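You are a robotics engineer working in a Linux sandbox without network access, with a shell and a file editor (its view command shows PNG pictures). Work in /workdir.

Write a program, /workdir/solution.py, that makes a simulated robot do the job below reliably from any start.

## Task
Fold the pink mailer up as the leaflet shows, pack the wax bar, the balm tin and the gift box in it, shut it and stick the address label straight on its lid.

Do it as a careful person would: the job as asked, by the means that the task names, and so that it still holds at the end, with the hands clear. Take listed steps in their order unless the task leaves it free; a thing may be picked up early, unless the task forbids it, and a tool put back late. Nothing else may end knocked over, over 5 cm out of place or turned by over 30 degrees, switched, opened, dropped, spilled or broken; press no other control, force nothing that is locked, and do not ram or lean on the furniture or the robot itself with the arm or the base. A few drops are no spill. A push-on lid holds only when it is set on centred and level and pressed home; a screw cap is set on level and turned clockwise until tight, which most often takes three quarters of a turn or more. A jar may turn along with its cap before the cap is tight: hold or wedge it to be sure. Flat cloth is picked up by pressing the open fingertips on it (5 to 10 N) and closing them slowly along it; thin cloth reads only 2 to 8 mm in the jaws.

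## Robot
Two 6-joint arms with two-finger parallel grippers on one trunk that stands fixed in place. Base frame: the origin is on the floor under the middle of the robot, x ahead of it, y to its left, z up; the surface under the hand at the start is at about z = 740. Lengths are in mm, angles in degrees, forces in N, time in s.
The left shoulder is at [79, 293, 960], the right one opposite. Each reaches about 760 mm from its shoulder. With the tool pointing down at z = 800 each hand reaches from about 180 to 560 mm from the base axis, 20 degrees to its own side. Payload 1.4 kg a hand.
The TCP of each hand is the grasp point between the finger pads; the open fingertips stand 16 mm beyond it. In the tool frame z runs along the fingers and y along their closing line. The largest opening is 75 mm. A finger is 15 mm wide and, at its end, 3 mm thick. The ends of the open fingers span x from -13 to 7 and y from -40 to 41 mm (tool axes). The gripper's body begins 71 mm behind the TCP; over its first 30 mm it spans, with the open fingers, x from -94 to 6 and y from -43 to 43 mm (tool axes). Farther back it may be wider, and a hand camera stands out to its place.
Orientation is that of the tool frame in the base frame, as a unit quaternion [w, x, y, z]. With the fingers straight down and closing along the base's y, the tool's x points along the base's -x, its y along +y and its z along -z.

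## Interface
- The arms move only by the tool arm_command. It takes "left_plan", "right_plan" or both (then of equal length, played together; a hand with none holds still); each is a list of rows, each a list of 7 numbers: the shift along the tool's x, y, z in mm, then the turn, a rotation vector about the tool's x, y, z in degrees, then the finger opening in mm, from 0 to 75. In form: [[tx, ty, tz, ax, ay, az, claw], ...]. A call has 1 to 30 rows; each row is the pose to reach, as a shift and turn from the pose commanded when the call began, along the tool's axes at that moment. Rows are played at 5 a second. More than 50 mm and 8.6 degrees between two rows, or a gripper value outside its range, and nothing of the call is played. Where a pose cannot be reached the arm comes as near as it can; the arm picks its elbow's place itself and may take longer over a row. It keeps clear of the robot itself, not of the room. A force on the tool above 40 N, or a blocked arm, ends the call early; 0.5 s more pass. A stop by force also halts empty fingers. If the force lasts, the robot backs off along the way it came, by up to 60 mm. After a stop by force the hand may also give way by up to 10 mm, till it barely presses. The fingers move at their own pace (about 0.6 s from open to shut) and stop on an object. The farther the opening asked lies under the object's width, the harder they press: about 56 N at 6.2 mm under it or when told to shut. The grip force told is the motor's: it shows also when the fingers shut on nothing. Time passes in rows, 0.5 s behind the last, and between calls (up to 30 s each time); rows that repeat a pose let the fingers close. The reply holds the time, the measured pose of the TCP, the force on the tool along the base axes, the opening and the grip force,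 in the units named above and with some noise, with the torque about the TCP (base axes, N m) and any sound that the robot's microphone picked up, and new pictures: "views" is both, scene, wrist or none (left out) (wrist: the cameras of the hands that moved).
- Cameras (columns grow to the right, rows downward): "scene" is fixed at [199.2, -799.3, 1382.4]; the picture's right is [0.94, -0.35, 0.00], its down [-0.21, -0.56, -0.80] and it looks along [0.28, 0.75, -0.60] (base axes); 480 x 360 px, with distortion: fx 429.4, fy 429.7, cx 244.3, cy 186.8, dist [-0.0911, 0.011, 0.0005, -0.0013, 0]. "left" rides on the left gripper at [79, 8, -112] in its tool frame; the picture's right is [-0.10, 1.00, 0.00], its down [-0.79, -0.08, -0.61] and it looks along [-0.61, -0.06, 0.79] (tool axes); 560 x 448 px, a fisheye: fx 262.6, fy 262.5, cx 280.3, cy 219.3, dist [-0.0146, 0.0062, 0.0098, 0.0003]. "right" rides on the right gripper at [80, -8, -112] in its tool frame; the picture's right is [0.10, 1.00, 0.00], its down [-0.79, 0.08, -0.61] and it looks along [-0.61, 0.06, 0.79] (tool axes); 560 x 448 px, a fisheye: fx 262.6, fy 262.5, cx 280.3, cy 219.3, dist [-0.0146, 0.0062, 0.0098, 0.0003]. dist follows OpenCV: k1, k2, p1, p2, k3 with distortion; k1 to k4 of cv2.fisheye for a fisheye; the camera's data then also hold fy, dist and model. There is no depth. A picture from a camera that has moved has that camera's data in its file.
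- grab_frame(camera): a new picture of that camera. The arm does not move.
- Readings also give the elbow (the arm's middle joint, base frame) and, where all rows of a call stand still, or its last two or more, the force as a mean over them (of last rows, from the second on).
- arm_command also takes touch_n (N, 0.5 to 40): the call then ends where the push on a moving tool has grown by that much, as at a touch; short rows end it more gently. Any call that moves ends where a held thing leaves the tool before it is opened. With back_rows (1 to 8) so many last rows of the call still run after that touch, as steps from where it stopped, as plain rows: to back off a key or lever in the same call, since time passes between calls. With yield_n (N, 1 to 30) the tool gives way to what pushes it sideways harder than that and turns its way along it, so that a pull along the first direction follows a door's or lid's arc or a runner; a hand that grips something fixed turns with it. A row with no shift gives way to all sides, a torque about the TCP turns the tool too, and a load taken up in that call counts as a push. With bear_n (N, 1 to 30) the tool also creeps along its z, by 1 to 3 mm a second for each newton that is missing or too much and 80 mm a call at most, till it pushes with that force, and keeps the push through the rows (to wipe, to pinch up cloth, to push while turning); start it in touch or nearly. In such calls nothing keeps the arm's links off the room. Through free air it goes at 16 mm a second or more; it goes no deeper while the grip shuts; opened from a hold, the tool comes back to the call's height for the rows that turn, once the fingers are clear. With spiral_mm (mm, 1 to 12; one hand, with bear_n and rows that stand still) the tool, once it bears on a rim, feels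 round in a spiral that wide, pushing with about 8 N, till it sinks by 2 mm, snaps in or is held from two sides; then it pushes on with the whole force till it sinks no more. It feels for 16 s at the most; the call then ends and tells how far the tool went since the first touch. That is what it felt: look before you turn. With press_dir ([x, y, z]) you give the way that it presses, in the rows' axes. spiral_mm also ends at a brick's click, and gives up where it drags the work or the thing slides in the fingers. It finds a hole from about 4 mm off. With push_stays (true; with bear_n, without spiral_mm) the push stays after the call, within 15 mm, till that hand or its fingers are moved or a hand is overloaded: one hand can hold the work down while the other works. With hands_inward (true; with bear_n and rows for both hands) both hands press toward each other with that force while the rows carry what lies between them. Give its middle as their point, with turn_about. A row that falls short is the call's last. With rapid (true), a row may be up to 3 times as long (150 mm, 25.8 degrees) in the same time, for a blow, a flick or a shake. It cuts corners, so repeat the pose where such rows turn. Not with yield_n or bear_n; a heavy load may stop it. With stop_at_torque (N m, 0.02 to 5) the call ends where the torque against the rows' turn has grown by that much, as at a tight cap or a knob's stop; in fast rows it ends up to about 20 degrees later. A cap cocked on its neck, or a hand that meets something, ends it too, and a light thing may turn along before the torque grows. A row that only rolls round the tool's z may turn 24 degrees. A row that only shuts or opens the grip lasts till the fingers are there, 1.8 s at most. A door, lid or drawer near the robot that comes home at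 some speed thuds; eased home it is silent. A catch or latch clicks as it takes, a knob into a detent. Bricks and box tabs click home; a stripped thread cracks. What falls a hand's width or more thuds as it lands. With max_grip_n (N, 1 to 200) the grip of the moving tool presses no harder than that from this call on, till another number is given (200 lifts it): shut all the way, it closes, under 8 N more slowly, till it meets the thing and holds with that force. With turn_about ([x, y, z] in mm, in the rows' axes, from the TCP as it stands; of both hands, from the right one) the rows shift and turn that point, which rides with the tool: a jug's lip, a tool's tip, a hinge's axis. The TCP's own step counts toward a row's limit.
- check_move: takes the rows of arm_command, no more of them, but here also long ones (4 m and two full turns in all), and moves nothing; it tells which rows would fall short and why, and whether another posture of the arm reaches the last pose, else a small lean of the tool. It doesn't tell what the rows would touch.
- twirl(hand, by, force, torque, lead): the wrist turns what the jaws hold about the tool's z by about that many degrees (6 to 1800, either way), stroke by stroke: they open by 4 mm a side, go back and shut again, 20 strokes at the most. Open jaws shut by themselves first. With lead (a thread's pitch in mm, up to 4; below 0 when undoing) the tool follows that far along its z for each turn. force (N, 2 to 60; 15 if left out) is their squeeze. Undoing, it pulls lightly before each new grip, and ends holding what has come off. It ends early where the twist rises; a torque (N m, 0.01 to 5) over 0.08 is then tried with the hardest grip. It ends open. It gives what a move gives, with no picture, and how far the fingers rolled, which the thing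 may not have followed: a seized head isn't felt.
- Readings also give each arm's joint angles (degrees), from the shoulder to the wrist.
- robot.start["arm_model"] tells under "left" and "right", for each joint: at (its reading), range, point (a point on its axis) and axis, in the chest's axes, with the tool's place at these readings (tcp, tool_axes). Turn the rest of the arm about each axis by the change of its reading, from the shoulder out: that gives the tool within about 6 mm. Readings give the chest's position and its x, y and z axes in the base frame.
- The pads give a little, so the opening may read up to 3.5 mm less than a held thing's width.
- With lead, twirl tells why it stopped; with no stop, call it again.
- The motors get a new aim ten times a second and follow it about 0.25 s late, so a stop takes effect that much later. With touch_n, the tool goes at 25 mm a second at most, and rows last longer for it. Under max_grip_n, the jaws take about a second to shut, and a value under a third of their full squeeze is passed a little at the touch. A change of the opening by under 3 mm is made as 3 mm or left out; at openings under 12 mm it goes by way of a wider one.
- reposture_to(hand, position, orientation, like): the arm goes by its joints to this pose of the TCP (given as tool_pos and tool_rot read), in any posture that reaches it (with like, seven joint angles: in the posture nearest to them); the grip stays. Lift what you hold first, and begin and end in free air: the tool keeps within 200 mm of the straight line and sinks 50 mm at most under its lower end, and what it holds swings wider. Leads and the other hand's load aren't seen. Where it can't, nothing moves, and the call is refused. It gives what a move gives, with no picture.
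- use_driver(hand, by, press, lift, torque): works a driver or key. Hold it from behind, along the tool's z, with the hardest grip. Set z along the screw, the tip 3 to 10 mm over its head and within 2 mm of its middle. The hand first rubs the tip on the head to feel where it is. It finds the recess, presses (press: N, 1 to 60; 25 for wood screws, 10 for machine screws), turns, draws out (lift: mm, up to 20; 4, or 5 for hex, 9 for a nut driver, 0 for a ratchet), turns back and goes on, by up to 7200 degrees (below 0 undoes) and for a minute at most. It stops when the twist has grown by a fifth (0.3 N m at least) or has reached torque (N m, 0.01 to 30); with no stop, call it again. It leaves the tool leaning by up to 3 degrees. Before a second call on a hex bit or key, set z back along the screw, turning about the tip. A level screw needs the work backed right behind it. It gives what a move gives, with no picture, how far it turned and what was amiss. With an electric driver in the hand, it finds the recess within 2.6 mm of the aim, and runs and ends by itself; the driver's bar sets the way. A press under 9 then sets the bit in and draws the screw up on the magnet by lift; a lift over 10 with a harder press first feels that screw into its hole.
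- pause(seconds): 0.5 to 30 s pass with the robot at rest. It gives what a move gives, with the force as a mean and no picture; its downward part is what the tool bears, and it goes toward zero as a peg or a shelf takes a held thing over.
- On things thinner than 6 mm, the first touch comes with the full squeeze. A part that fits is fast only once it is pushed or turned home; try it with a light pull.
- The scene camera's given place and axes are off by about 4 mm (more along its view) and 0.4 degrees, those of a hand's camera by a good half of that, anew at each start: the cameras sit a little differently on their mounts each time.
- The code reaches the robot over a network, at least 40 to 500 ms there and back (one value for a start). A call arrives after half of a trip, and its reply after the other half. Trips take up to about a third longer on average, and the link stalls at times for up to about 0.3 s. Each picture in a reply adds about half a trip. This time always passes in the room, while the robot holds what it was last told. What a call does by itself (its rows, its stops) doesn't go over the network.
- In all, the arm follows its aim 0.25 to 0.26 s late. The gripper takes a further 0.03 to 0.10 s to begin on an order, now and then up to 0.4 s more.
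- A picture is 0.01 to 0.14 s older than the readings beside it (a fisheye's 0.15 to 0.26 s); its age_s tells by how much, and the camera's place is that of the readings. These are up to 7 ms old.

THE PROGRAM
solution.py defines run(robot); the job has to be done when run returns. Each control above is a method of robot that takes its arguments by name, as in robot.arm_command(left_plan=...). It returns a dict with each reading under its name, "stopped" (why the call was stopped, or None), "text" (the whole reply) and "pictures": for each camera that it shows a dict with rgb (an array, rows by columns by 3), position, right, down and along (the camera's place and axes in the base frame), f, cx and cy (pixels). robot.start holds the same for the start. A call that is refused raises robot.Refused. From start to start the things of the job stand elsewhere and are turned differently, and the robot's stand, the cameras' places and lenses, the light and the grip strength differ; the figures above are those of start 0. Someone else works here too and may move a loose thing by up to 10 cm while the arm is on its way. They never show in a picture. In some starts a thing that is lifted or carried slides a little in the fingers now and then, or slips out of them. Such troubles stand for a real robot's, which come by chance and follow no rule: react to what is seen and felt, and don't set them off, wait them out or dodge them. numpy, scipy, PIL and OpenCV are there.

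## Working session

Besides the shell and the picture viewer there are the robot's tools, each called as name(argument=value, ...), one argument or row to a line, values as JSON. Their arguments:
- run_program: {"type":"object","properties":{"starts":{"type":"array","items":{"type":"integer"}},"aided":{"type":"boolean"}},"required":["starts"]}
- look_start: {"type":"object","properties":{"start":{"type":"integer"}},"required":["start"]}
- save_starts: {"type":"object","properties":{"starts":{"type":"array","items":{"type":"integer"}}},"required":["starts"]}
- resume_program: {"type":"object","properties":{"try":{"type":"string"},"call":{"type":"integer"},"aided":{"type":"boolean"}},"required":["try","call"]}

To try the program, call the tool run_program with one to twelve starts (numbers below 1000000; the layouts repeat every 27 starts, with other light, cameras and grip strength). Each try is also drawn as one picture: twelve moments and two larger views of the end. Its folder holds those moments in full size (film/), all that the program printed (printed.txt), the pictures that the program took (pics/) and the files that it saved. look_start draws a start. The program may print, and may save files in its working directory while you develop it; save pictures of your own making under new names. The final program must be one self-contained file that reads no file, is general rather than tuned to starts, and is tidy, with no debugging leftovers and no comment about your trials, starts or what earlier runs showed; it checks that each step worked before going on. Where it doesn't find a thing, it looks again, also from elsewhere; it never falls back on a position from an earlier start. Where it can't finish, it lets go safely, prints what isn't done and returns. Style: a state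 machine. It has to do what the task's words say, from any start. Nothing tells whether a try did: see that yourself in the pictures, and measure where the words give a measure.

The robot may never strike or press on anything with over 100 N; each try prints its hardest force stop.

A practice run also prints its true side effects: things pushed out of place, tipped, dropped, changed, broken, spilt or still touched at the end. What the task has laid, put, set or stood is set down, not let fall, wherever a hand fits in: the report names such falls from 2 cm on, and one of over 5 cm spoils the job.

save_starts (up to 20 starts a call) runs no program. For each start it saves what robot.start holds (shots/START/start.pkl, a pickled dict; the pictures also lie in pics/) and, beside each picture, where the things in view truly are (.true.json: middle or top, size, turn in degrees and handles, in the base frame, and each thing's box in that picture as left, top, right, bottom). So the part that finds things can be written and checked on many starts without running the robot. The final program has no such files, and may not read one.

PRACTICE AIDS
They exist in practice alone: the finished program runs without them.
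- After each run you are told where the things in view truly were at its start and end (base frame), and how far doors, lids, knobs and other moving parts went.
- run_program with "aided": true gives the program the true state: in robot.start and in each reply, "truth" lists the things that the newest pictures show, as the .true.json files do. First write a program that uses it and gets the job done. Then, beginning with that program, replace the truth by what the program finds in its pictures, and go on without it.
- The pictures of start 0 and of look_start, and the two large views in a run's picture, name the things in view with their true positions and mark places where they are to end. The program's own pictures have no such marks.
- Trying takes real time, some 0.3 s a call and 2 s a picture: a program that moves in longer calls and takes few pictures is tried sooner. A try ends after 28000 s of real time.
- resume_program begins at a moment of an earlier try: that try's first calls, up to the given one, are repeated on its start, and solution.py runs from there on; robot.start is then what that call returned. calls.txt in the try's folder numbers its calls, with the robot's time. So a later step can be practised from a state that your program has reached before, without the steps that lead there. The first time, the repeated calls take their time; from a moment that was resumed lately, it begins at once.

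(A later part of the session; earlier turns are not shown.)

```bash
cd /workdir && cp -r src bak/src_121 && ls && wc -l src/* && cat dev/L.sh && ls -d runs/* 2>/dev/null | tail -12; ls | head -50
```

```text
bak
dev
exp
pics
runs
shots
solution.py
src
start0
v
    99 src/10_geom.py
   114 src/15_view.py
   209 src/20_arm.py
   191 src/30_mailer.py
    92 src/35_room.py
   190 src/37_track.py
   130 src/38_wares.py
   202 src/40_motion.py
    72 src/45_plan.py
   145 src/50_job.py
   371 src/60_fold.py
   100 src/70_pack.py
   188 src/80_close.py
    93 src/85_label.py
   394 src/90_states.py
  2590 total
#!/bin/bash
# L.sh run from to [width]
sed -n "$2,$3p" /workdir/runs/$1*/log.txt | sed -E 's/\.0([], ])/\1/g; s/  +/ /g; s/, /,/g' | cut -c1-${4:-170}
runs/120_start19
runs/120_start8
runs/121_start17
runs/121_start19
runs/121_start27
runs/121_start28
runs/121_start29
runs/121_start30
runs/121_start31
runs/121_start32
runs/121_start34
runs/121_start36
bak
dev
exp
pics
runs
shots
solution.py
src
start0
v
```

```bash
cd /workdir && cat src/60_fold.py
```

```text
# ---------------------------------------------------------------- folding

TOE = np.array([-6.0, 0.0, 15.2])       # the fingertip's corner on its slanted side
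HEEL = np.array([6.0, 0.0, 15.2])       # and that on its straight side
PALM = np.array([6.0, 0.0, -71.0])      # the edge of the hand's body between the fingers
CREASE_TORQUE = 1.2                     # N mm for each mm of a crease that is being folded
PIN_FORCE = 23
FRONT_PEAK = 146                        # creased so far, the front wall stays upright
ROLLING = np.transpose([                # a side wall's roll; the finger's radius and lean, the opening, the effort
    (10, 48, 45, 0, 1), (25, 48, 45, 60, 1), (45, 48, 40, 72, 1), (70, 47, 33, 74, 1),
    (95, 46, 22, 66, 1), (120, 46, 10, 53, 1), (142, 47, 2, 42, 0.6)])


def springs_back_to(angle):
    return 0.56 * max(angle - 12.5, 0)


class Flap:
    """A flat flap, and how a finger raises it: one corner of its tip lifts the edge, the other slips in under it.

    A row holds the flap's angle, the finger's distance from the crease, the hand's twist, pitch and lean,
    the share of the force that acts along the flap, and the opening.
    """

    def __init__(self, name, across, yaw, length, force, *rows):
        self.name, self.across, self.yaw, self.length, self.force = name, across, yaw, length, force
        self.finger = np.sign(np.cross(Z, PANELS[name][2]) @ turn(Z, yaw)[:3, 1])
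        self.table = 0.0        # the height at which the finger has felt the table
        lift = atan2(7.5, length)
        self.landing = (0, length + 8, -8, 0, 6, 0, 60)
        self.lifting = [(0.7 * lift, length, -8, 25, 6, 1, 60), (lift, length, -8, 35, 35, 1, 60),
                        (lift, length, 8, 35, 35, 0.9, 60)]
        self.rows = rows


def front_wall(arm):
    return Flap("front", arm.side * 45, -arm.side * 90, WALL, 9.0,
                (20, 65, 8, 38, 38, 0.9, 60), (35, 62, 4, 40, 38, 0.6, 60), (50, 58, 0, 42, 35, 0.3, 60),
                (70, 52, 0, 45, 25, 0, 30), *[(angle, 50, 0, 45, 10, 0, 20) for angle in (90, 110, 127, FRONT_PEAK)])


def back_ear(arm):
    return Flap(arm.name + " back ear", 82, 0, EAR, 5.5,
                (22, 51.5, 8, 35, 38, 0.65, 60), (38, 49, 4, 35, 38, 0.45, 60), (55, 44, 0, 35, 32, 0.15, 60),
                (75, 38, 0, 25, 20, 0, 30), *[(angle, 36, 0, 20, 10, 0, 20) for angle in (95, 115, 135)])


def side_wall(arm):
    return Flap(arm.name + " outer", 0, 0, SIDE_FLAP, 4.2,
                (11, 133, 8, 35, 42, 0.8, 60), (19, 127, 4, 30, 55, 0.4, 60), (28, 115, 0, 25, 65, 0, 50),
                (40, 100, 0, 25, 65, 0, 50), (55, 96, 0, 25, 58, 0, 50),
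                *[(angle, 96, 0, 25, 50, 0, 60) for angle in (70, 85, 96)])


def finished_wall(arm):
    return {f"{arm.name} {part}": 90 for part in ("outer", "top", "inner", "front ear", "back ear")}


class Folder(Finder):

    def along(self, *direction):
        return self.box[:3, :3] @ direction

    def on_panel(self, name, angle, radius, across, **others):
        """A point on a panel's outer face at some fold, the way out from the crease, and the way it folds."""
        _, point, axis, _ = PANELS[name]
        at = panel_poses(self.box, {**self.angles, **others, name: angle})[name]
        out = np.cross(Z, axis)
        return apply(at, point + across * np.abs(axis) + radius * out - CARD / 2 * Z), at[:3, :3] @ out, at[:3, 2]

    def pushing(self, name, angle, radius, across, attitude, opening=None, edgewise=0.0, effort=1.0, **others):
        """The stop at which a hand holds a panel at an angle, against its crease."""
        point, out, onward = self.on_panel(name, angle, radius, across, **others)
        _, _, axis, outline = PANELS[name]
        force = effort * CREASE_TORQUE * np.ptp(outline @ axis) * min(angle / 12.5, 1) / radius
        return Stop(pose(point, self.box[:3, :3]) @ attitude, opening, force * onward - edgewise * out,
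                    {**others, name: angle})

    def pin(self, arm):
        """Hold the mailer down with the open fingertips."""
        def way(y, yaw, pitch):
            return [Stop(self.hand((51, arm.side * y, CARD + 7 * sin(pitch)), -arm.side * yaw, pitch), 60)]

        stop, = way(*self.roomiest(arm, way, (35, 20), (90, 65, 45), (45, 35, 25, 15, 8)))
        self.reach(arm, self.reachable(arm, shift(z=80) @ stop.tool), stop.opening)
        self.move(arm, stop)
        self.press(arm, -PIN_FORCE * Z)
        arm.holding = "floor"

    def unpin(self, *arms, rise=90.0):
        for arm in arms:
            arm.holding = None
        self.together({arm: [Stop(arm.tool), shift(z=8) @ arm.tool] for arm in arms}, stride=3)
        self.together({arm: [self.reachable(arm, shift(z=rise) @ arm.goal)] for arm in arms})

    def drag(self, target):
        """Slide the flat blank with the fingertips of both hands."""
        def hold(arm, box, yaw, y, lean):
            return box @ hand_pose((0, arm.side * y, CARD + 2), -arm.side * yaw, 12, arm.side * lean)

        ways, holds = {}, {}
        for arm in self.arms:
            choice = self.roomiest(arm, lambda *choice: [Stop(hold(arm, box, *choice), 0) for box in (self.box, target)],
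                                   (15, 45, 70), (140, 120, 105), (0, 15))
            first, last, holds[arm] = [hold(arm, box, *choice) for box in (self.box, target, pose())]
            self.reach(arm, shift(z=40) @ first, 0)
            way = apply(last, TIP) - apply(first, TIP)
            push = 3.7 * way / max(np.linalg.norm(way), 4) - 7 * Z
            ways[arm] = [first, *[Stop(first, push=-7 * Z)] * 2, Stop(first, push=push), Stop(last, push=push)]
        self.together(ways, stride=8, twist=2)
        self.steer({arm: way[-1:] * 4 for arm, way in ways.items()}, leeway=40)
        left, right = [apply(arm.tool, TIP) for arm in self.arms]
        self.box = on_table(*left[:2], atan2(*(left - right)[1::-1]) - 90) @ shift(y=-apply(holds[self.left], TIP)[1])
        self.note('dragged')
        self.unpin(*self.arms)

    def slide(self, arm, target):
        """Move the blank by its raised front wall."""
        wall = self.angles["front"]

        def way(pitch):
            upright = hand_pose((-HALF_DEPTH, arm.side * 30, 45), -arm.side * 90, pitch)
            return [Stop(self.box @ turn(Y, wall - 90, PANELS["front"][1]) @ upright, 36, angles={"front": wall})]

        grasp, = way(*self.roomiest(arm, way, (30, 20, 40)))
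        self.reach(arm, grasp.tool @ shift(z=-45), 36)
        self.move(arm, grasp)
        self.grip(arm, 0, max_grip_n=45)
        self.holds(arm, "front", 1, 5)
        self.carry(target)
        self.let_go(arm)

    def under(self, flap, angle, radius, twist, pitch, lean, share, opening, effort=1.0, down=0.0):
        """The stop of a hand for a row of a flap."""
        attitude = hand_pose((0, 0, flap.table), flap.yaw + flap.finger * twist, pitch, -flap.finger * lean,
                             TOE + flap.finger * opening / 2 * Y)
        stop = self.pushing(flap.name, angle, radius, flap.across, attitude, opening,
                            share * flap.force * (1 + 0.12 * self.attempt), effort)
        stop.push -= down * Z
        return stop

    def scoop(self, arm, flap):
        """Feel for the table beside a flat flap, push against its edge, and fold it up."""
        def toe():
            """How far the fingertip's corner is beyond the flap's edge, and how high."""
            edge, out, _ = self.on_panel(flap.name, 0, flap.length, flap.across)
            return np.array([out, Z]) @ (apply(arm.tool, TOE + flap.finger * arm.width / 2 * Y) - edge)

        beside = self.under(flap, *flap.landing)
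        self.reach(arm, self.reachable(arm, shift(z=40) @ beside.tool), beside.opening)
        self.move(arm, beside, stride=15)
        self.press(arm, -5 * Z)
        flap.table = np.clip(toe()[1], -3, 3)
        pinning = self.other(arm)
        self.press(pinning, max(flap.force - 5.5, 0) * self.on_panel(flap.name, 0, 0, 0)[1] - PIN_FORCE * Z)
        self.move(arm, *[self.under(flap, 0, flap.length - 1, -8, 0, 6, share, 60, down=down) for share, down in (
            (0.3, 5), (0.6, 5), (0.8, 4.5), (1, 4), (1, 3), (1, 2), (1, 2))], stride=3)
        self.note(('toe', round(float(flap.table), 1), *toe().round(1).tolist()))
        self.move(arm, *[self.under(flap, *row) for row in flap.lifting], stride=4, twist=2)
        self.note('under')
        if flap.length > EAR and toe()[0] < -25 and self.angles.get(flap.name, 0) < 3:
            raise Trouble(f"the {flap.name} has slipped off the finger")
        self.together({arm: [self.under(flap, *row) for row in flap.rows],
                       pinning: [Stop(pinning.goal, push=pinning.push * (row[5], row[5], 1)) for row in flap.rows]},
                      stride=5 + flap.length / 50)
        self.note('over')

    def raise_front(self, arm):
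        flap = front_wall(arm)
        self.scoop(arm, flap)
        self.insist([arm], self.on_panel("front", FRONT_PEAK, 0, 0)[2], 9)
        self.call("pause", seconds=4)
        self.move(arm, *[self.under(flap, angle, 50, 0, 45, 10, 0, 20, 0) for angle in (120, 95, 72)], stride=10)
        self.angles["front"] = springs_back_to(FRONT_PEAK)
        self.move(arm, shift(z=45) @ arm.goal)

    def sweep(self, arm, name, across, length=EAR, peak=135, seconds=5):
        """Fold in an ear or a wing that stands free in the air, with the inner face of a finger."""
        parent = inverse(self.box) @ panel_poses(self.box, self.angles)[PANELS[name][0]]
        tilt = atan2(parent[2, 0], parent[0, 0])

        def stop(pitch, wedge, angle, radius, opening, effort=1.0):
            corner = (6 * np.sign(pitch - tilt), arm.side * opening / 2, 15.2)
            attitude = pose(axes=parent[:3, :3]) @ hand_pose((0, 0, 0), 0, pitch - tilt, -arm.side * wedge, corner)
            result = self.pushing(name, angle, radius, across, attitude, opening, 0, effort)
            result.angles = {name: max(angle, 0)}
            return result

        def way(pitch, wedge):
            return [stop(pitch, wedge, -10, length + 6, 24, 0), stop(pitch, wedge, -10, length - 6, 24, 0),
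                    stop(pitch, wedge, 10, length - 9, 24), stop(pitch, wedge, 35, length - 13, 24),
                    *[stop(pitch, np.interp(angle, (35, 95), (wedge, 5)), angle, length - 15, 24)
                      for angle in steps(35, peak, 20)]]

        pitch, wedge = self.roomiest(arm, way, (20, 10, 30, 0, 40), (50, 40))
        stops = way(pitch, wedge)
        self.reach(arm, pose(self.along(0, arm.side * 15, 10)) @ stops[0].tool, 24)
        self.move(arm, *stops, stride=8)
        self.note('swept')
        self.insist([arm], self.on_panel(name, peak, 0, 0)[2], 5)
        self.call("pause", seconds=seconds)
        rest = springs_back_to(peak)
        self.move(arm, *[stop(pitch, 10, angle, length - 15, 40, 0) for angle in steps(peak, rest - 12, 20)], stride=12)
        self.angles[name] = rest
        self.move(arm, Stop(arm.goal @ shift(z=-50), angles={name: rest}))

    def fold_flat_ear(self, arm):
        flap = back_ear(arm)
        self.scoop(arm, flap)
        self.insist([arm], self.on_panel(flap.name, 135, 0, 0)[2], 5)
        self.move(arm, *[self.under(flap, angle, 36, 0, 20, 10, 0, 30, 0) for angle in (115, 90, 62)], stride=10)
        self.angles[flap.name] = springs_back_to(135)
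        self.move(arm, arm.goal @ shift(z=-45))

    def on_ear(self, arm, wall, angle, opening=None, down=0.0):
        """The stop of a hand that holds a wall's ear by the faces, at an angle of that wall."""
        _, point, axis, _ = PANELS[wall]
        return Stop(self.box @ turn(axis, angle - 90, point) @ arm.upright, opening, -down * Z,
                    {wall: angle, f"{arm.name} {wall} ear": 90})

    def take_ear(self, arm, wall):
        """Straddle an ear, however it splays, bring it square and grip it."""
        def way(pitch):
            arm.upright = hand_pose((x, arm.side * EAR_AT, z), 0, pitch)
            grasp = self.on_ear(arm, wall, self.angles.get(wall, 0), 24)
            upright = [self.on_ear(arm, wall, 89, 0)] * (wall == "front")
            return [*[Stop(pose(part * splay) @ grasp.tool @ shift(z=-back), 40, angles=grasp.angles)
                      for part, back in ((0.8, 40), (0.6, 0))], grasp, *upright]

        x, z, pitches = (28, 33, range(50, 121, 5)) if wall == "back" else (-25, 36, range(15, 41, 5))
        splay = self.along(0, arm.side * EAR * cos(self.angles[f"{arm.name} {wall} ear"]), 0)
        above, astride, grasp, *_ = way(*self.roomiest(arm, way, pitches))
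        self.reach(arm, above.tool, above.opening)
        self.move(arm, astride, grasp)
        self.grip(arm, 0, max_grip_n=45)
        self.note('gripped')
        self.holds(arm, "ear", 1, 5)

    def heave(self, arm, wall, angle, down):
        """Turn a wall by the ear that a hand holds, as far as the hand has room."""
        first = self.on_ear(arm, wall, self.angles.get(wall, 0))
        arm.upright = arm.upright @ inverse(first.tool) @ arm.goal
        stops = [self.on_ear(arm, wall, part, None, down) for part in steps(first.angles[wall], angle, 3)]
        stops[1:] = itertools.takewhile(lambda stop: self.leeway(arm, [stop]) > 4, stops[1:])
        self.move(arm, *stops, twist=4)
        self.angles.update(stops[-1].angles)
        self.note(('heaved', round(self.angles[wall])))
        return self.angles[wall]

    def carry(self, target):
        """Move the mailer by what the hands hold of it."""
        change, lift, self.box = target @ inverse(self.box), shift(z=5), target
        self.together({arm: [lift @ arm.tool, lift @ change @ arm.tool, Stop(change @ arm.tool, push=-2 * Z)]
                       if arm.holding else [arm.goal, self.lookout(arm), self.lookout(arm)]
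                       for arm in self.arms}, stride=10, twist=2)
        self.note('carried')

    def hold_ears(self, arm):
        """Stand the fingertips on the floor, and shut them on the ends of both ears of a side."""
        ears = {f"{arm.name} {part}": angle for part, angle in (("front ear", 90), ("back ear", 90), ("outer", 30))}
        outside, astride, low = [self.hand((15, arm.side * y, z), 0, 33) for y, z in ((94, 25), (EAR_AT, 20), (EAR_AT, 6))]
        self.reach(arm, outside @ shift(z=-65), 36)
        self.move(arm, Stop(outside, angles=ears), Stop(astride, 12), stride=12)
        self.move(arm, Stop(astride, 7), low, Stop(low, push=-7 * Z), stride=4)
        self.grip(arm, 0, max_grip_n=45)
        self.note('shut')
        self.holds(arm, "ears", 1, 6)
        self.press(arm, -12 * Z)
        self.note('firm')

    def holds(self, arm, part, least, most):
        """Check by the opening that the fingers have shut on as much card as they should."""
        arm.holding = part if least <= arm.width <= most or DRY else None
        if not arm.holding:
            raise Trouble(f"the {arm.name} hand has shut on {arm.width:.0f} mm")

    def let_go(self, arm, opening=36, rise=45):
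        if arm.holding == "floor":
            return self.unpin(arm)
        arm.holding = None
        self.move(arm, Stop(arm.tool))
        arm.contact = TIP
        self.grip(arm, opening)
        self.move(arm, self.reachable(arm, arm.goal @ shift(z=-rise)))

    def raise_side(self, arm):
        flap = side_wall(arm)
        self.scoop(arm, flap)
        self.move(arm, *[self.under(flap, angle, radius, 0, 25, 60, 0, 60, 0)
                         for angle, radius in ((80, 100), (60, 100), (38, 105), (35, 160))])
        self.angles[flap.name] = springs_back_to(93)

    def roll_side(self, arm):
        """Roll a side wall down over the ears with one finger while the other backs it."""
        side = arm.name

        def stop(outer, roll, pitch=48, most=45):
            top = np.interp(roll, (0, 25, 100, 160), (0, 13, 65, 80))
            radius, lean, opening, effort = [np.interp(roll, ROLLING[0], values) for values in ROLLING[1:]]
            attitude = hand_pose((0, 0, 0), 0, np.interp(outer, (45, 90), (pitch, 48)),
                                 -arm.side * min(lean + 0.6 * (90 - outer), np.interp(outer, (45, 90), (most, 45))),
                                 (5, -arm.side * opening / 2, 15.2))
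            return self.pushing(side + " inner", roll - top, radius, 28, attitude, opening, 0, effort * (roll > rolled),
                                **{side + " outer": outer, side + " top": top})

        def way(*attitude):
            first = stop(raised - 10, 0.8 * rolled, *attitude)
            beside = pose(self.along(0, arm.side * (45 - attitude[1]) / 2.5, 0)) @ first.tool
            return [Stop(beside @ shift(z=-45), first.opening), Stop(beside, angles=first.angles), first,
                    *[stop(outer, rolled + 10, *attitude) for outer in steps(raised, 90, 20)]]

        raised, rolled = self.angles[side + " outer"], min(self.rolled(arm), 110)
        above, *stops = way(*self.roomiest(arm, way, (48, 32, 16), (45, 32, 20)))
        self.reach(arm, above.tool, above.opening)
        self.move(arm, *stops, stride=12)
        self.note('upright')
        self.move(arm, *[stop(90, roll) for roll in ROLLING[0] if roll > rolled + 12], stride=6)
        self.note('rolled')

    def rolled(self, arm):
        return max(sum(self.angles.get(f"{arm.name} {part}", 0) for part in ("top", "inner")), 0)

    def lock(self, *names):
        self.locked.update(names)
        self.angles.update(dict.fromkeys(names, 90))

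    def astride(self, arm, opening):
        """The stop of a hand that has a rolled wall between its fingers and its palm on top."""
        return Stop(self.hand((34, arm.side * (95 - opening / 2), 20), 0, 50), opening, -3 * Z, finished_wall(arm))

    def square_wall(self, arm):
        arm.contact = PALM
        self.move(arm, self.astride(arm, 38), stride=4)
        self.press(arm, -24 * Z)
        self.note('squared')
        self.press(arm, -3 * Z)
        self.move(arm, self.astride(arm, 12), stride=2)

    def pinch_wall(self, arm, load, squeeze):
        """Pinch the rolled wall flat and rock it down, so that its tabs find their slots."""
        self.press(arm, -load * Z)
        self.grip(arm, 0, max_grip_n=squeeze)
        if not 6 < arm.width < 30 and not DRY:
            raise Trouble(f"the {arm.name} wall is not between the fingers")
        for aside, down in ((0, 16), (2, 25), (-2, 23), (0, 26)):
            self.press(arm, self.along(0, aside, -down))
        self.note('pinched')
        self.clicks += 2 * DRY

    def press_tabs(self, arm):
        """Pinch the wall in various ways till both tabs click; they drop home when the fingers part."""
        for load, squeeze in ((4, 45), (4, 10), (10, 25), (6, 14), (14, 30)) * 2:
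            if self.clicks < 2:
                self.pinch_wall(arm, load, squeeze)
            self.grip(arm, max(arm.width + 3, 16))
            self.press(arm, -18 * Z)
            self.note(load)
            if self.clicks >= 2:
                return

    def keep_wall(self, arm):
        """Take a wall that has clicked home by its faces."""
        grasp = self.hand((30, arm.side * 89.8, 36), 0, 40)
        if np.linalg.norm(difference(arm.goal, grasp)) > 60:
            self.reach(arm, grasp @ shift(z=-70), 36)
        self.move(arm, Stop(arm.tool), grasp, stride=6)
        arm.contact = TIP
        self.grip(arm, 0, max_grip_n=45)
        self.press(arm, -8 * Z)
        self.holds(arm, "wall", 6, 12)
```

```bash
cd /workdir && cat src/90_states.py
```

```text
# ---------------------------------------------------------------- the states

ROOM_TO_ROLL = block((-70, 70), (-245, 245), (50, 110))
ROOM_TO_SHUT = block((-70, 100), (-200, 200), (50, 110))
ROOM_TO_PICK = block((-60, 60), (-52, 52), (70, 250))


class Machine(Labeller):
    """Each state does one step of the job, checks it, and gives the next state.

    A state that raises Trouble is entered again after the hands have made room and looked anew.
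    """

    TRIES = 4

    def work(self):
        state, failures = self.finding_the_mailer, Counter()
        while state:
            try:
                self.attempt = failures[state]
                state = state()
                self.reached(state)
            except (Trouble, self.robot.Refused) as trouble:
                if state != self.making_room:
                    self.interrupted = state
                if isinstance(trouble, Slipped):
                    self.left.held, self.right.held = {}, {}
                print(f"Trouble while {self.interrupted.__name__.replace('_', ' ')}: {trouble}.")
                failures[self.interrupted] += 1
                state = self.making_room if failures[self.interrupted] < self.TRIES else self.giving_up

    def back_off(self, arm):
        """Ease off, open the fingers and draw a hand out of the mailer."""
        arm.holding = None
        if apply(arm.tool, TIP)[2] < TABLE_Z + 165 or arm.width < 70:
            self.let_go(arm, np.clip(arm.width + 12, 36, 75))
            self.move(arm, self.reachable(arm, shift(z=40) @ arm.goal))

    def making_room(self):
        idle = [arm for arm in self.arms if not (arm.holding and arm.width > 0.8) and not arm.held]
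        for arm in idle:
            self.back_off(arm)
        if self.interrupted != self.finding_the_mailer:
            self.inspect(*idle, unsure=self.touched)
        return self.interrupted

    def giving_up(self):
        print(f"Not done: {self.interrupted.__name__.replace('_', ' ')}, and the steps after it.")
        for arm in self.arms:
            with suppress(Trouble, self.robot.Refused):
                for _, held in arm.held.values():
                    self.move(arm, shift(z=TRAY_Z - (arm.tool @ held)[2, 3]) @ arm.goal, stride=6)
            with suppress(Trouble, self.robot.Refused):
                self.back_off(arm)
        return None

    def expect(self, name, least, most=180):
        if not least <= self.angles.get(name, 0) <= most:
            raise Trouble(f"the {name} stands at {self.angles.get(name, 0):.0f} degrees")

    def lacks(self, name, least):
        return self.angles.get(name, 0) < least

    def best_place(self, works=(), room=None, wares=(), yaws=(0,), nearest=0):
        """The handiest place at which the mailer, a room round it and the hands at their stops keep clear of things.

        It leaves room to pack the wares. Also tells whether the present place will do as well.
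        """
        boards = mailer_solids(self.box, self.angles)
        taken = {**self.things, **{ware: (ROOM_TO_PICK, pose(self.wares[ware][:3, 3])) for ware in wares}}
        works = [*works, *[(self.left, Stop(self.over_place(ware, inverse(ware.hold), rise, 8), 56))
                           for ware in wares for rise in (0, 90)]]

        def leeway(change, least):
            if change is not changes[0]:
                least = 2 * gap({name: (solid, change @ at) for name, (solid, at) in boards.items()}, taken, least / 2 + 1)[0] - 2
                if room:
                    least = 2 * gap({"room": (room, change @ self.box)}, self.things, least / 2 + 1)[0] - 2
            for arm, stop in works:
                if least > -20:
                    hand = arm_solids(arm, change @ stop.tool, stop.opening)
                    least = gap(hand, self.things, gap(hand, PLATFORM, least + 5)[0] - 5)[0]
            return least

        places = np.array([self.box] + [on_table(x, y, yaw) for x in range(350, 471, 10) if x >= nearest
                                        for y in range(-170, 120, 8) for yaw in yaws])
        changes = list(places @ inverse(self.box))
        ease = np.min([[18] * len(places)] + [arm.margin(changes @ stop.tool) + 4 for arm, stop in works], 0) * 1.0
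        x, y = places[:, :2, 3].T
        costs = 2 * np.abs(x - 420) + np.abs(y + 10) + 6 * np.abs([heading(place) for place in places])
        best = None
        for i in np.argsort((costs - 30 * ease)[1:]) + 1:
            if best is None or costs[i] - 30 * ease[i] < costs[best] - 30 * ease[best]:
                ease[i] = leeway(changes[i], ease[i])
                best = min(i, best or i, key=lambda k: costs[k] - 30 * ease[k])
        present = leeway(changes[0], ease[0])
        log('   place', np.r_[places[best, :2, 3], heading(places[best]), present, ease[best]].round())
        return places[best], present > min(ease[best], 10) - 4 and x[0] >= nearest - 5

    def place_for(self, arm, flap, **limits):
        rows = [flap.landing, flap.lifting[1], *flap.rows[:4]]
        return self.best_place([(arm, self.under(flap, *row)) for row in rows], **limits)

    def centre_mailer(self, room, wares=()):
        """Carry the mailer, which the hands hold, to its best place."""
        target, _ = self.best_place(room=room, wares=wares)
        if np.abs(difference(self.box, target) * (1, 1, 0, 0, 0, 4)).max() > 12:
            self.carry(target)

    def shift_mailer(self):
        """Move the open mailer by a side wall, if it is in the way or out of place."""
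        self.inspect(*self.arms)
        target, _ = self.best_place(room=ROOM_TO_SHUT, wares=[ware for ware in set(WARES) - self.packed if not self.in_mailer(ware)])
        if np.abs(difference(self.box, target) * (1, 0.7, 0, 0, 0, 3.5)).max() > 14:
            self.take_wall(self.right)
            self.carry(target)
            self.let_go(self.right)
            self.inspect(*self.arms)

    def make_way(self, arm, flap):
        """Bring the blank to where a hand can raise a flap, and pin it with the other hand."""
        other = self.other(arm)
        if arm.holding:
            self.let_go(arm)
            self.inspect(*self.arms)
        target, will_do = self.place_for(arm, flap, yaws=(0, arm.side * 8, arm.side * 16))
        if not will_do:
            if other.holding:
                self.let_go(other)
            self.slide(self.right, target)
            self.inspect(*self.arms)
        self.keep_pinned(other)

    def keep_pinned(self, arm):
        if not arm.holding:
            self.pin(arm)
            self.inspect(self.other(arm))

    def ensure(self, arm, name, least, fold, *how):
        """Make a fold unless it is there, and check it."""
        if self.lacks(name, least):
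            fold(arm, *how)
            self.inspect(arm, unsure=[name])
        self.expect(name, least)

    def finding_the_mailer(self):
        self.find_mailer()
        self.calibrate()
        self.table_edge = self.box[0, 3] - 142
        stand, clarity = find_stand([self.sight(arm) for arm in self.arms], self.box)
        log('stand', stand[:2, 3], heading(stand), clarity)
        if clarity > 0.25:
            self.things["leaflet"] = STAND, stand
        return self.finding_the_other_things

    def finding_the_other_things(self):
        self.find_wares(WARES)
        x, y = self.wares[GIFT][:2, 3] - self.wares[TIN][:2, 3]
        self.things["tray"] = TRAY, on_table(*self.wares[WAX][:2, 3], atan2(y, x))
        self.find_label()
        return self.placing_the_blank

    def placing_the_blank(self):
        """The finger needs some table in front of the blank, so this comes no nearer than it was laid."""
        self.inspect(*self.arms)
        for _ in range(4):
            target, will_do = self.place_for(self.right, front_wall(self.right), nearest=min(self.table_edge + 140, 470))
            if will_do and abs(heading(self.box)) < 12:
                return self.raising_the_front_wall
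            self.drag(target)
            self.inspect(*self.arms)
        raise Trouble("the blank does not come along")

    def raising_the_front_wall(self):
        if self.attempt and self.left.holding and self.lacks("front", 5):
            self.table_edge += 15
            self.let_go(self.left)
            return self.placing_the_blank
        self.keep_pinned(self.left)
        self.ensure(self.right, "front", 60, self.raise_front)
        return self.folding_the_right_ears

    def fold_ears(self, arm):
        self.make_way(arm, back_ear(arm))
        self.ensure(arm, arm.name + " front ear", 58, self.sweep, arm.name + " front ear", -85)
        self.ensure(arm, arm.name + " back ear", 58, self.fold_flat_ear)

    def folding_the_right_ears(self):
        self.fold_ears(self.right)
        return self.folding_the_left_ears

    def folding_the_left_ears(self):
        self.fold_ears(self.left)
        return self.raising_the_left_side

    def fold_side(self, arm):
        if self.lacks(arm.name + " outer", 22):
            self.make_way(arm, side_wall(arm))
        self.ensure(arm, arm.name + " outer", 22, self.raise_side)

    def raising_the_left_side(self):
        self.fold_side(self.left)
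        return self.raising_the_right_side

    def raising_the_right_side(self):
        self.fold_side(self.right)
        self.let_go(self.left)
        self.inspect(self.left)
        return self.raising_the_back_wall

    def raising_the_back_wall(self):
        """The hands take turns at the back ears; each turns the wall as far as its wrist goes."""
        arm = self.left if self.right.holding else self.right
        other = self.other(arm)
        if not arm.holding:
            self.take_ear(arm, "back")
        if other.holding:
            self.centre_mailer(ROOM_TO_ROLL)
            self.let_go(other)
            self.inspect(other)
        angle = self.heave(arm, "back", 88, 7)
        self.inspect(other, unsure=["back"])
        self.expect("back", angle - 15)
        if angle < 20:
            raise Trouble("the back wall does not come up")
        return self.standing_the_walls_upright if arm is self.left and angle > 86 else self.raising_the_back_wall

    def standing_the_walls_upright(self):
        """The side walls fit only while the front and back walls lean out a little."""
        if not self.left.holding:
            return self.raising_the_back_wall
        if not 84 < self.angles["front"] < 89:
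            self.take_ear(self.right, "front")
            self.heave(self.right, "front", *((89, 3) if self.lacks("front", 86) else (87, 0)))
            self.let_go(self.right)
            self.inspect(self.right, unsure=["front"])
            self.expect("front", 81, 93)
        self.hold_ears(self.right)
        self.let_go(self.left)
        self.inspect(self.left, unsure=["front", "back", "left outer"])
        return self.leaning_the_lid_back

    def leaning_the_lid_back(self):
        if not self.right.holding:
            return self.raising_the_back_wall
        if not self.lacks("lid", -12):
            self.lean_lid(self.left)
            self.inspect(self.left, unsure=["lid"])
        self.expect("lid", -45, -12)
        return self.rolling_the_left_wall

    def finish_wall(self, arm):
        """Roll a side wall in and press it till both its tabs click."""
        if arm.name + " inner" not in self.locked:
            if self.clicks < 2:
                self.roll_side(arm)
                self.square_wall(arm)
                self.press_tabs(arm)
            if not self.clicks and not DRY:
                raise Trouble("the tabs do not click home")
            self.lock(*finished_wall(arm))
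            self.clicks = 0
        if not arm.holding:
            self.keep_wall(arm)

    def rolling_the_left_wall(self):
        if not self.right.holding and "left inner" not in self.locked:
            return self.raising_the_back_wall
        self.finish_wall(self.left)
        if self.right.holding:
            self.let_go(self.right)
        self.inspect(self.right, unsure=["right outer"])
        return self.rolling_the_right_wall

    def rolling_the_right_wall(self):
        if not self.left.holding:
            self.keep_wall(self.left)
            self.inspect(self.right)
        self.finish_wall(self.right)
        self.lock("front", "back")
        self.centre_mailer(ROOM_TO_SHUT, WARES)
        for arm, rise in ((self.right, 100), (self.left, 70)):
            if arm.holding:
                self.let_go(arm, rise=rise)
        return self.packing

    def packing(self):
        if self.attempt and not self.left.held:
            self.shift_mailer()
            self.count_contents(self.left)
        ware = next((ware for ware in WARES if ware not in self.packed), None)
        if ware is None:
            return self.folding_the_wings
        if not self.left.held:
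            self.find_wares([ware], self.wares[ware][:2, 3])
            self.pick(self.left, ware)
        self.inspect(self.right)
        self.put(self.left, ware)
        self.count_contents(self.left)
        if ware not in self.packed:
            raise Trouble(f"the {ware.name} does not lie in its place")
        return self.packing

    def folding_the_wings(self):
        for arm in self.arms:
            if arm.holding:
                self.let_go(arm)
        self.shift_mailer()
        if any(self.lacks(wing, 50) for wing in WINGS):
            self.turn_wings()
            self.inspect(*self.arms, unsure=["lid", *WINGS])
        for wing in WINGS:
            self.expect(wing, 50)
        return self.squaring_the_wings

    def squaring_the_wings(self):
        """Creased far enough, the wings spring back to stand square, and then fit between the side walls."""
        peaks = dict.fromkeys(self.arms, 150 + 3 * self.attempt)
        for _ in range(3):
            self.squeeze_wings(peaks)
            self.inspect(*self.arms, unsure=["lid", *WINGS])
            if not any(self.lacks(wing, 84) for wing in WINGS):
                return self.creasing_the_tuck_flap
            peaks = {arm: peak + 3 * self.lacks(arm.name + " wing", 84) for arm, peak in peaks.items()}
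        raise Trouble("the wings do not stay square")

    def steady_mailer(self):
        if not self.left.holding:
            self.take_wall(self.left)
            self.inspect(self.right)

    def creasing_the_tuck_flap(self):
        self.steady_mailer()
        if self.lacks("tuck", 50):
            self.crease_tuck(self.right)
            self.inspect(self.right, unsure=["lid", "tuck"])
        self.expect("tuck", 50)
        return self.tucking_the_flap_in

    def tucking_the_flap_in(self):
        if self.left.holding:
            self.let_go(self.left)
        self.inspect(*self.arms, unsure=["lid", "tuck"])
        self.lock(*WINGS)
        if self.lacks("lid", 66):
            self.pinch_ridge(self.right)
            self.lower_ridge(self.right)
            self.push_home(self.right)
            self.inspect(*self.arms, unsure=["lid", "tuck"])
        self.expect("lid", 66)
        return self.pressing_the_lid_shut

    def pressing_the_lid_shut(self):
        if self.lacks("lid", 66):
            return self.tucking_the_flap_in
        self.ensure(self.right, "lid", 86, self.press_lid)
        return self.taking_the_label

    def taking_the_label(self):
        self.find_label()
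        turned = heading(self.box) > 12
        try:
            self.take_label(self.right, -5 if turned else 6)
        except NoRoom:
            if turned:
                raise
            return self.turning_the_mailer
        return self.sticking_the_label_on

    def turning_the_mailer(self):
        """The wrist cannot turn the label far to the right, so the mailer is turned to meet it."""
        self.turn_mailer(20 - heading(self.box))
        self.inspect(*self.arms)
        if heading(self.box) <= 12:
            raise Trouble("the mailer does not turn")
        return self.pressing_the_lid_shut

    def sticking_the_label_on(self):
        if not self.right.held:
            return self.taking_the_label if self.label_on_lid() is None else self.smoothing_the_label
        self.lay_label(self.right)
        return self.smoothing_the_label

    def smoothing_the_label(self):
        self.smooth_label(self.left)
        self.inspect(self.right, self.left)
        offset = self.label_on_lid()
        if offset is None:
            raise Trouble("the label is not on the lid")
        if abs(offset[5]) > 8:
            print(f"Not done: the label sticks {abs(offset[5]):.0f} degrees askew.")
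        return None
```

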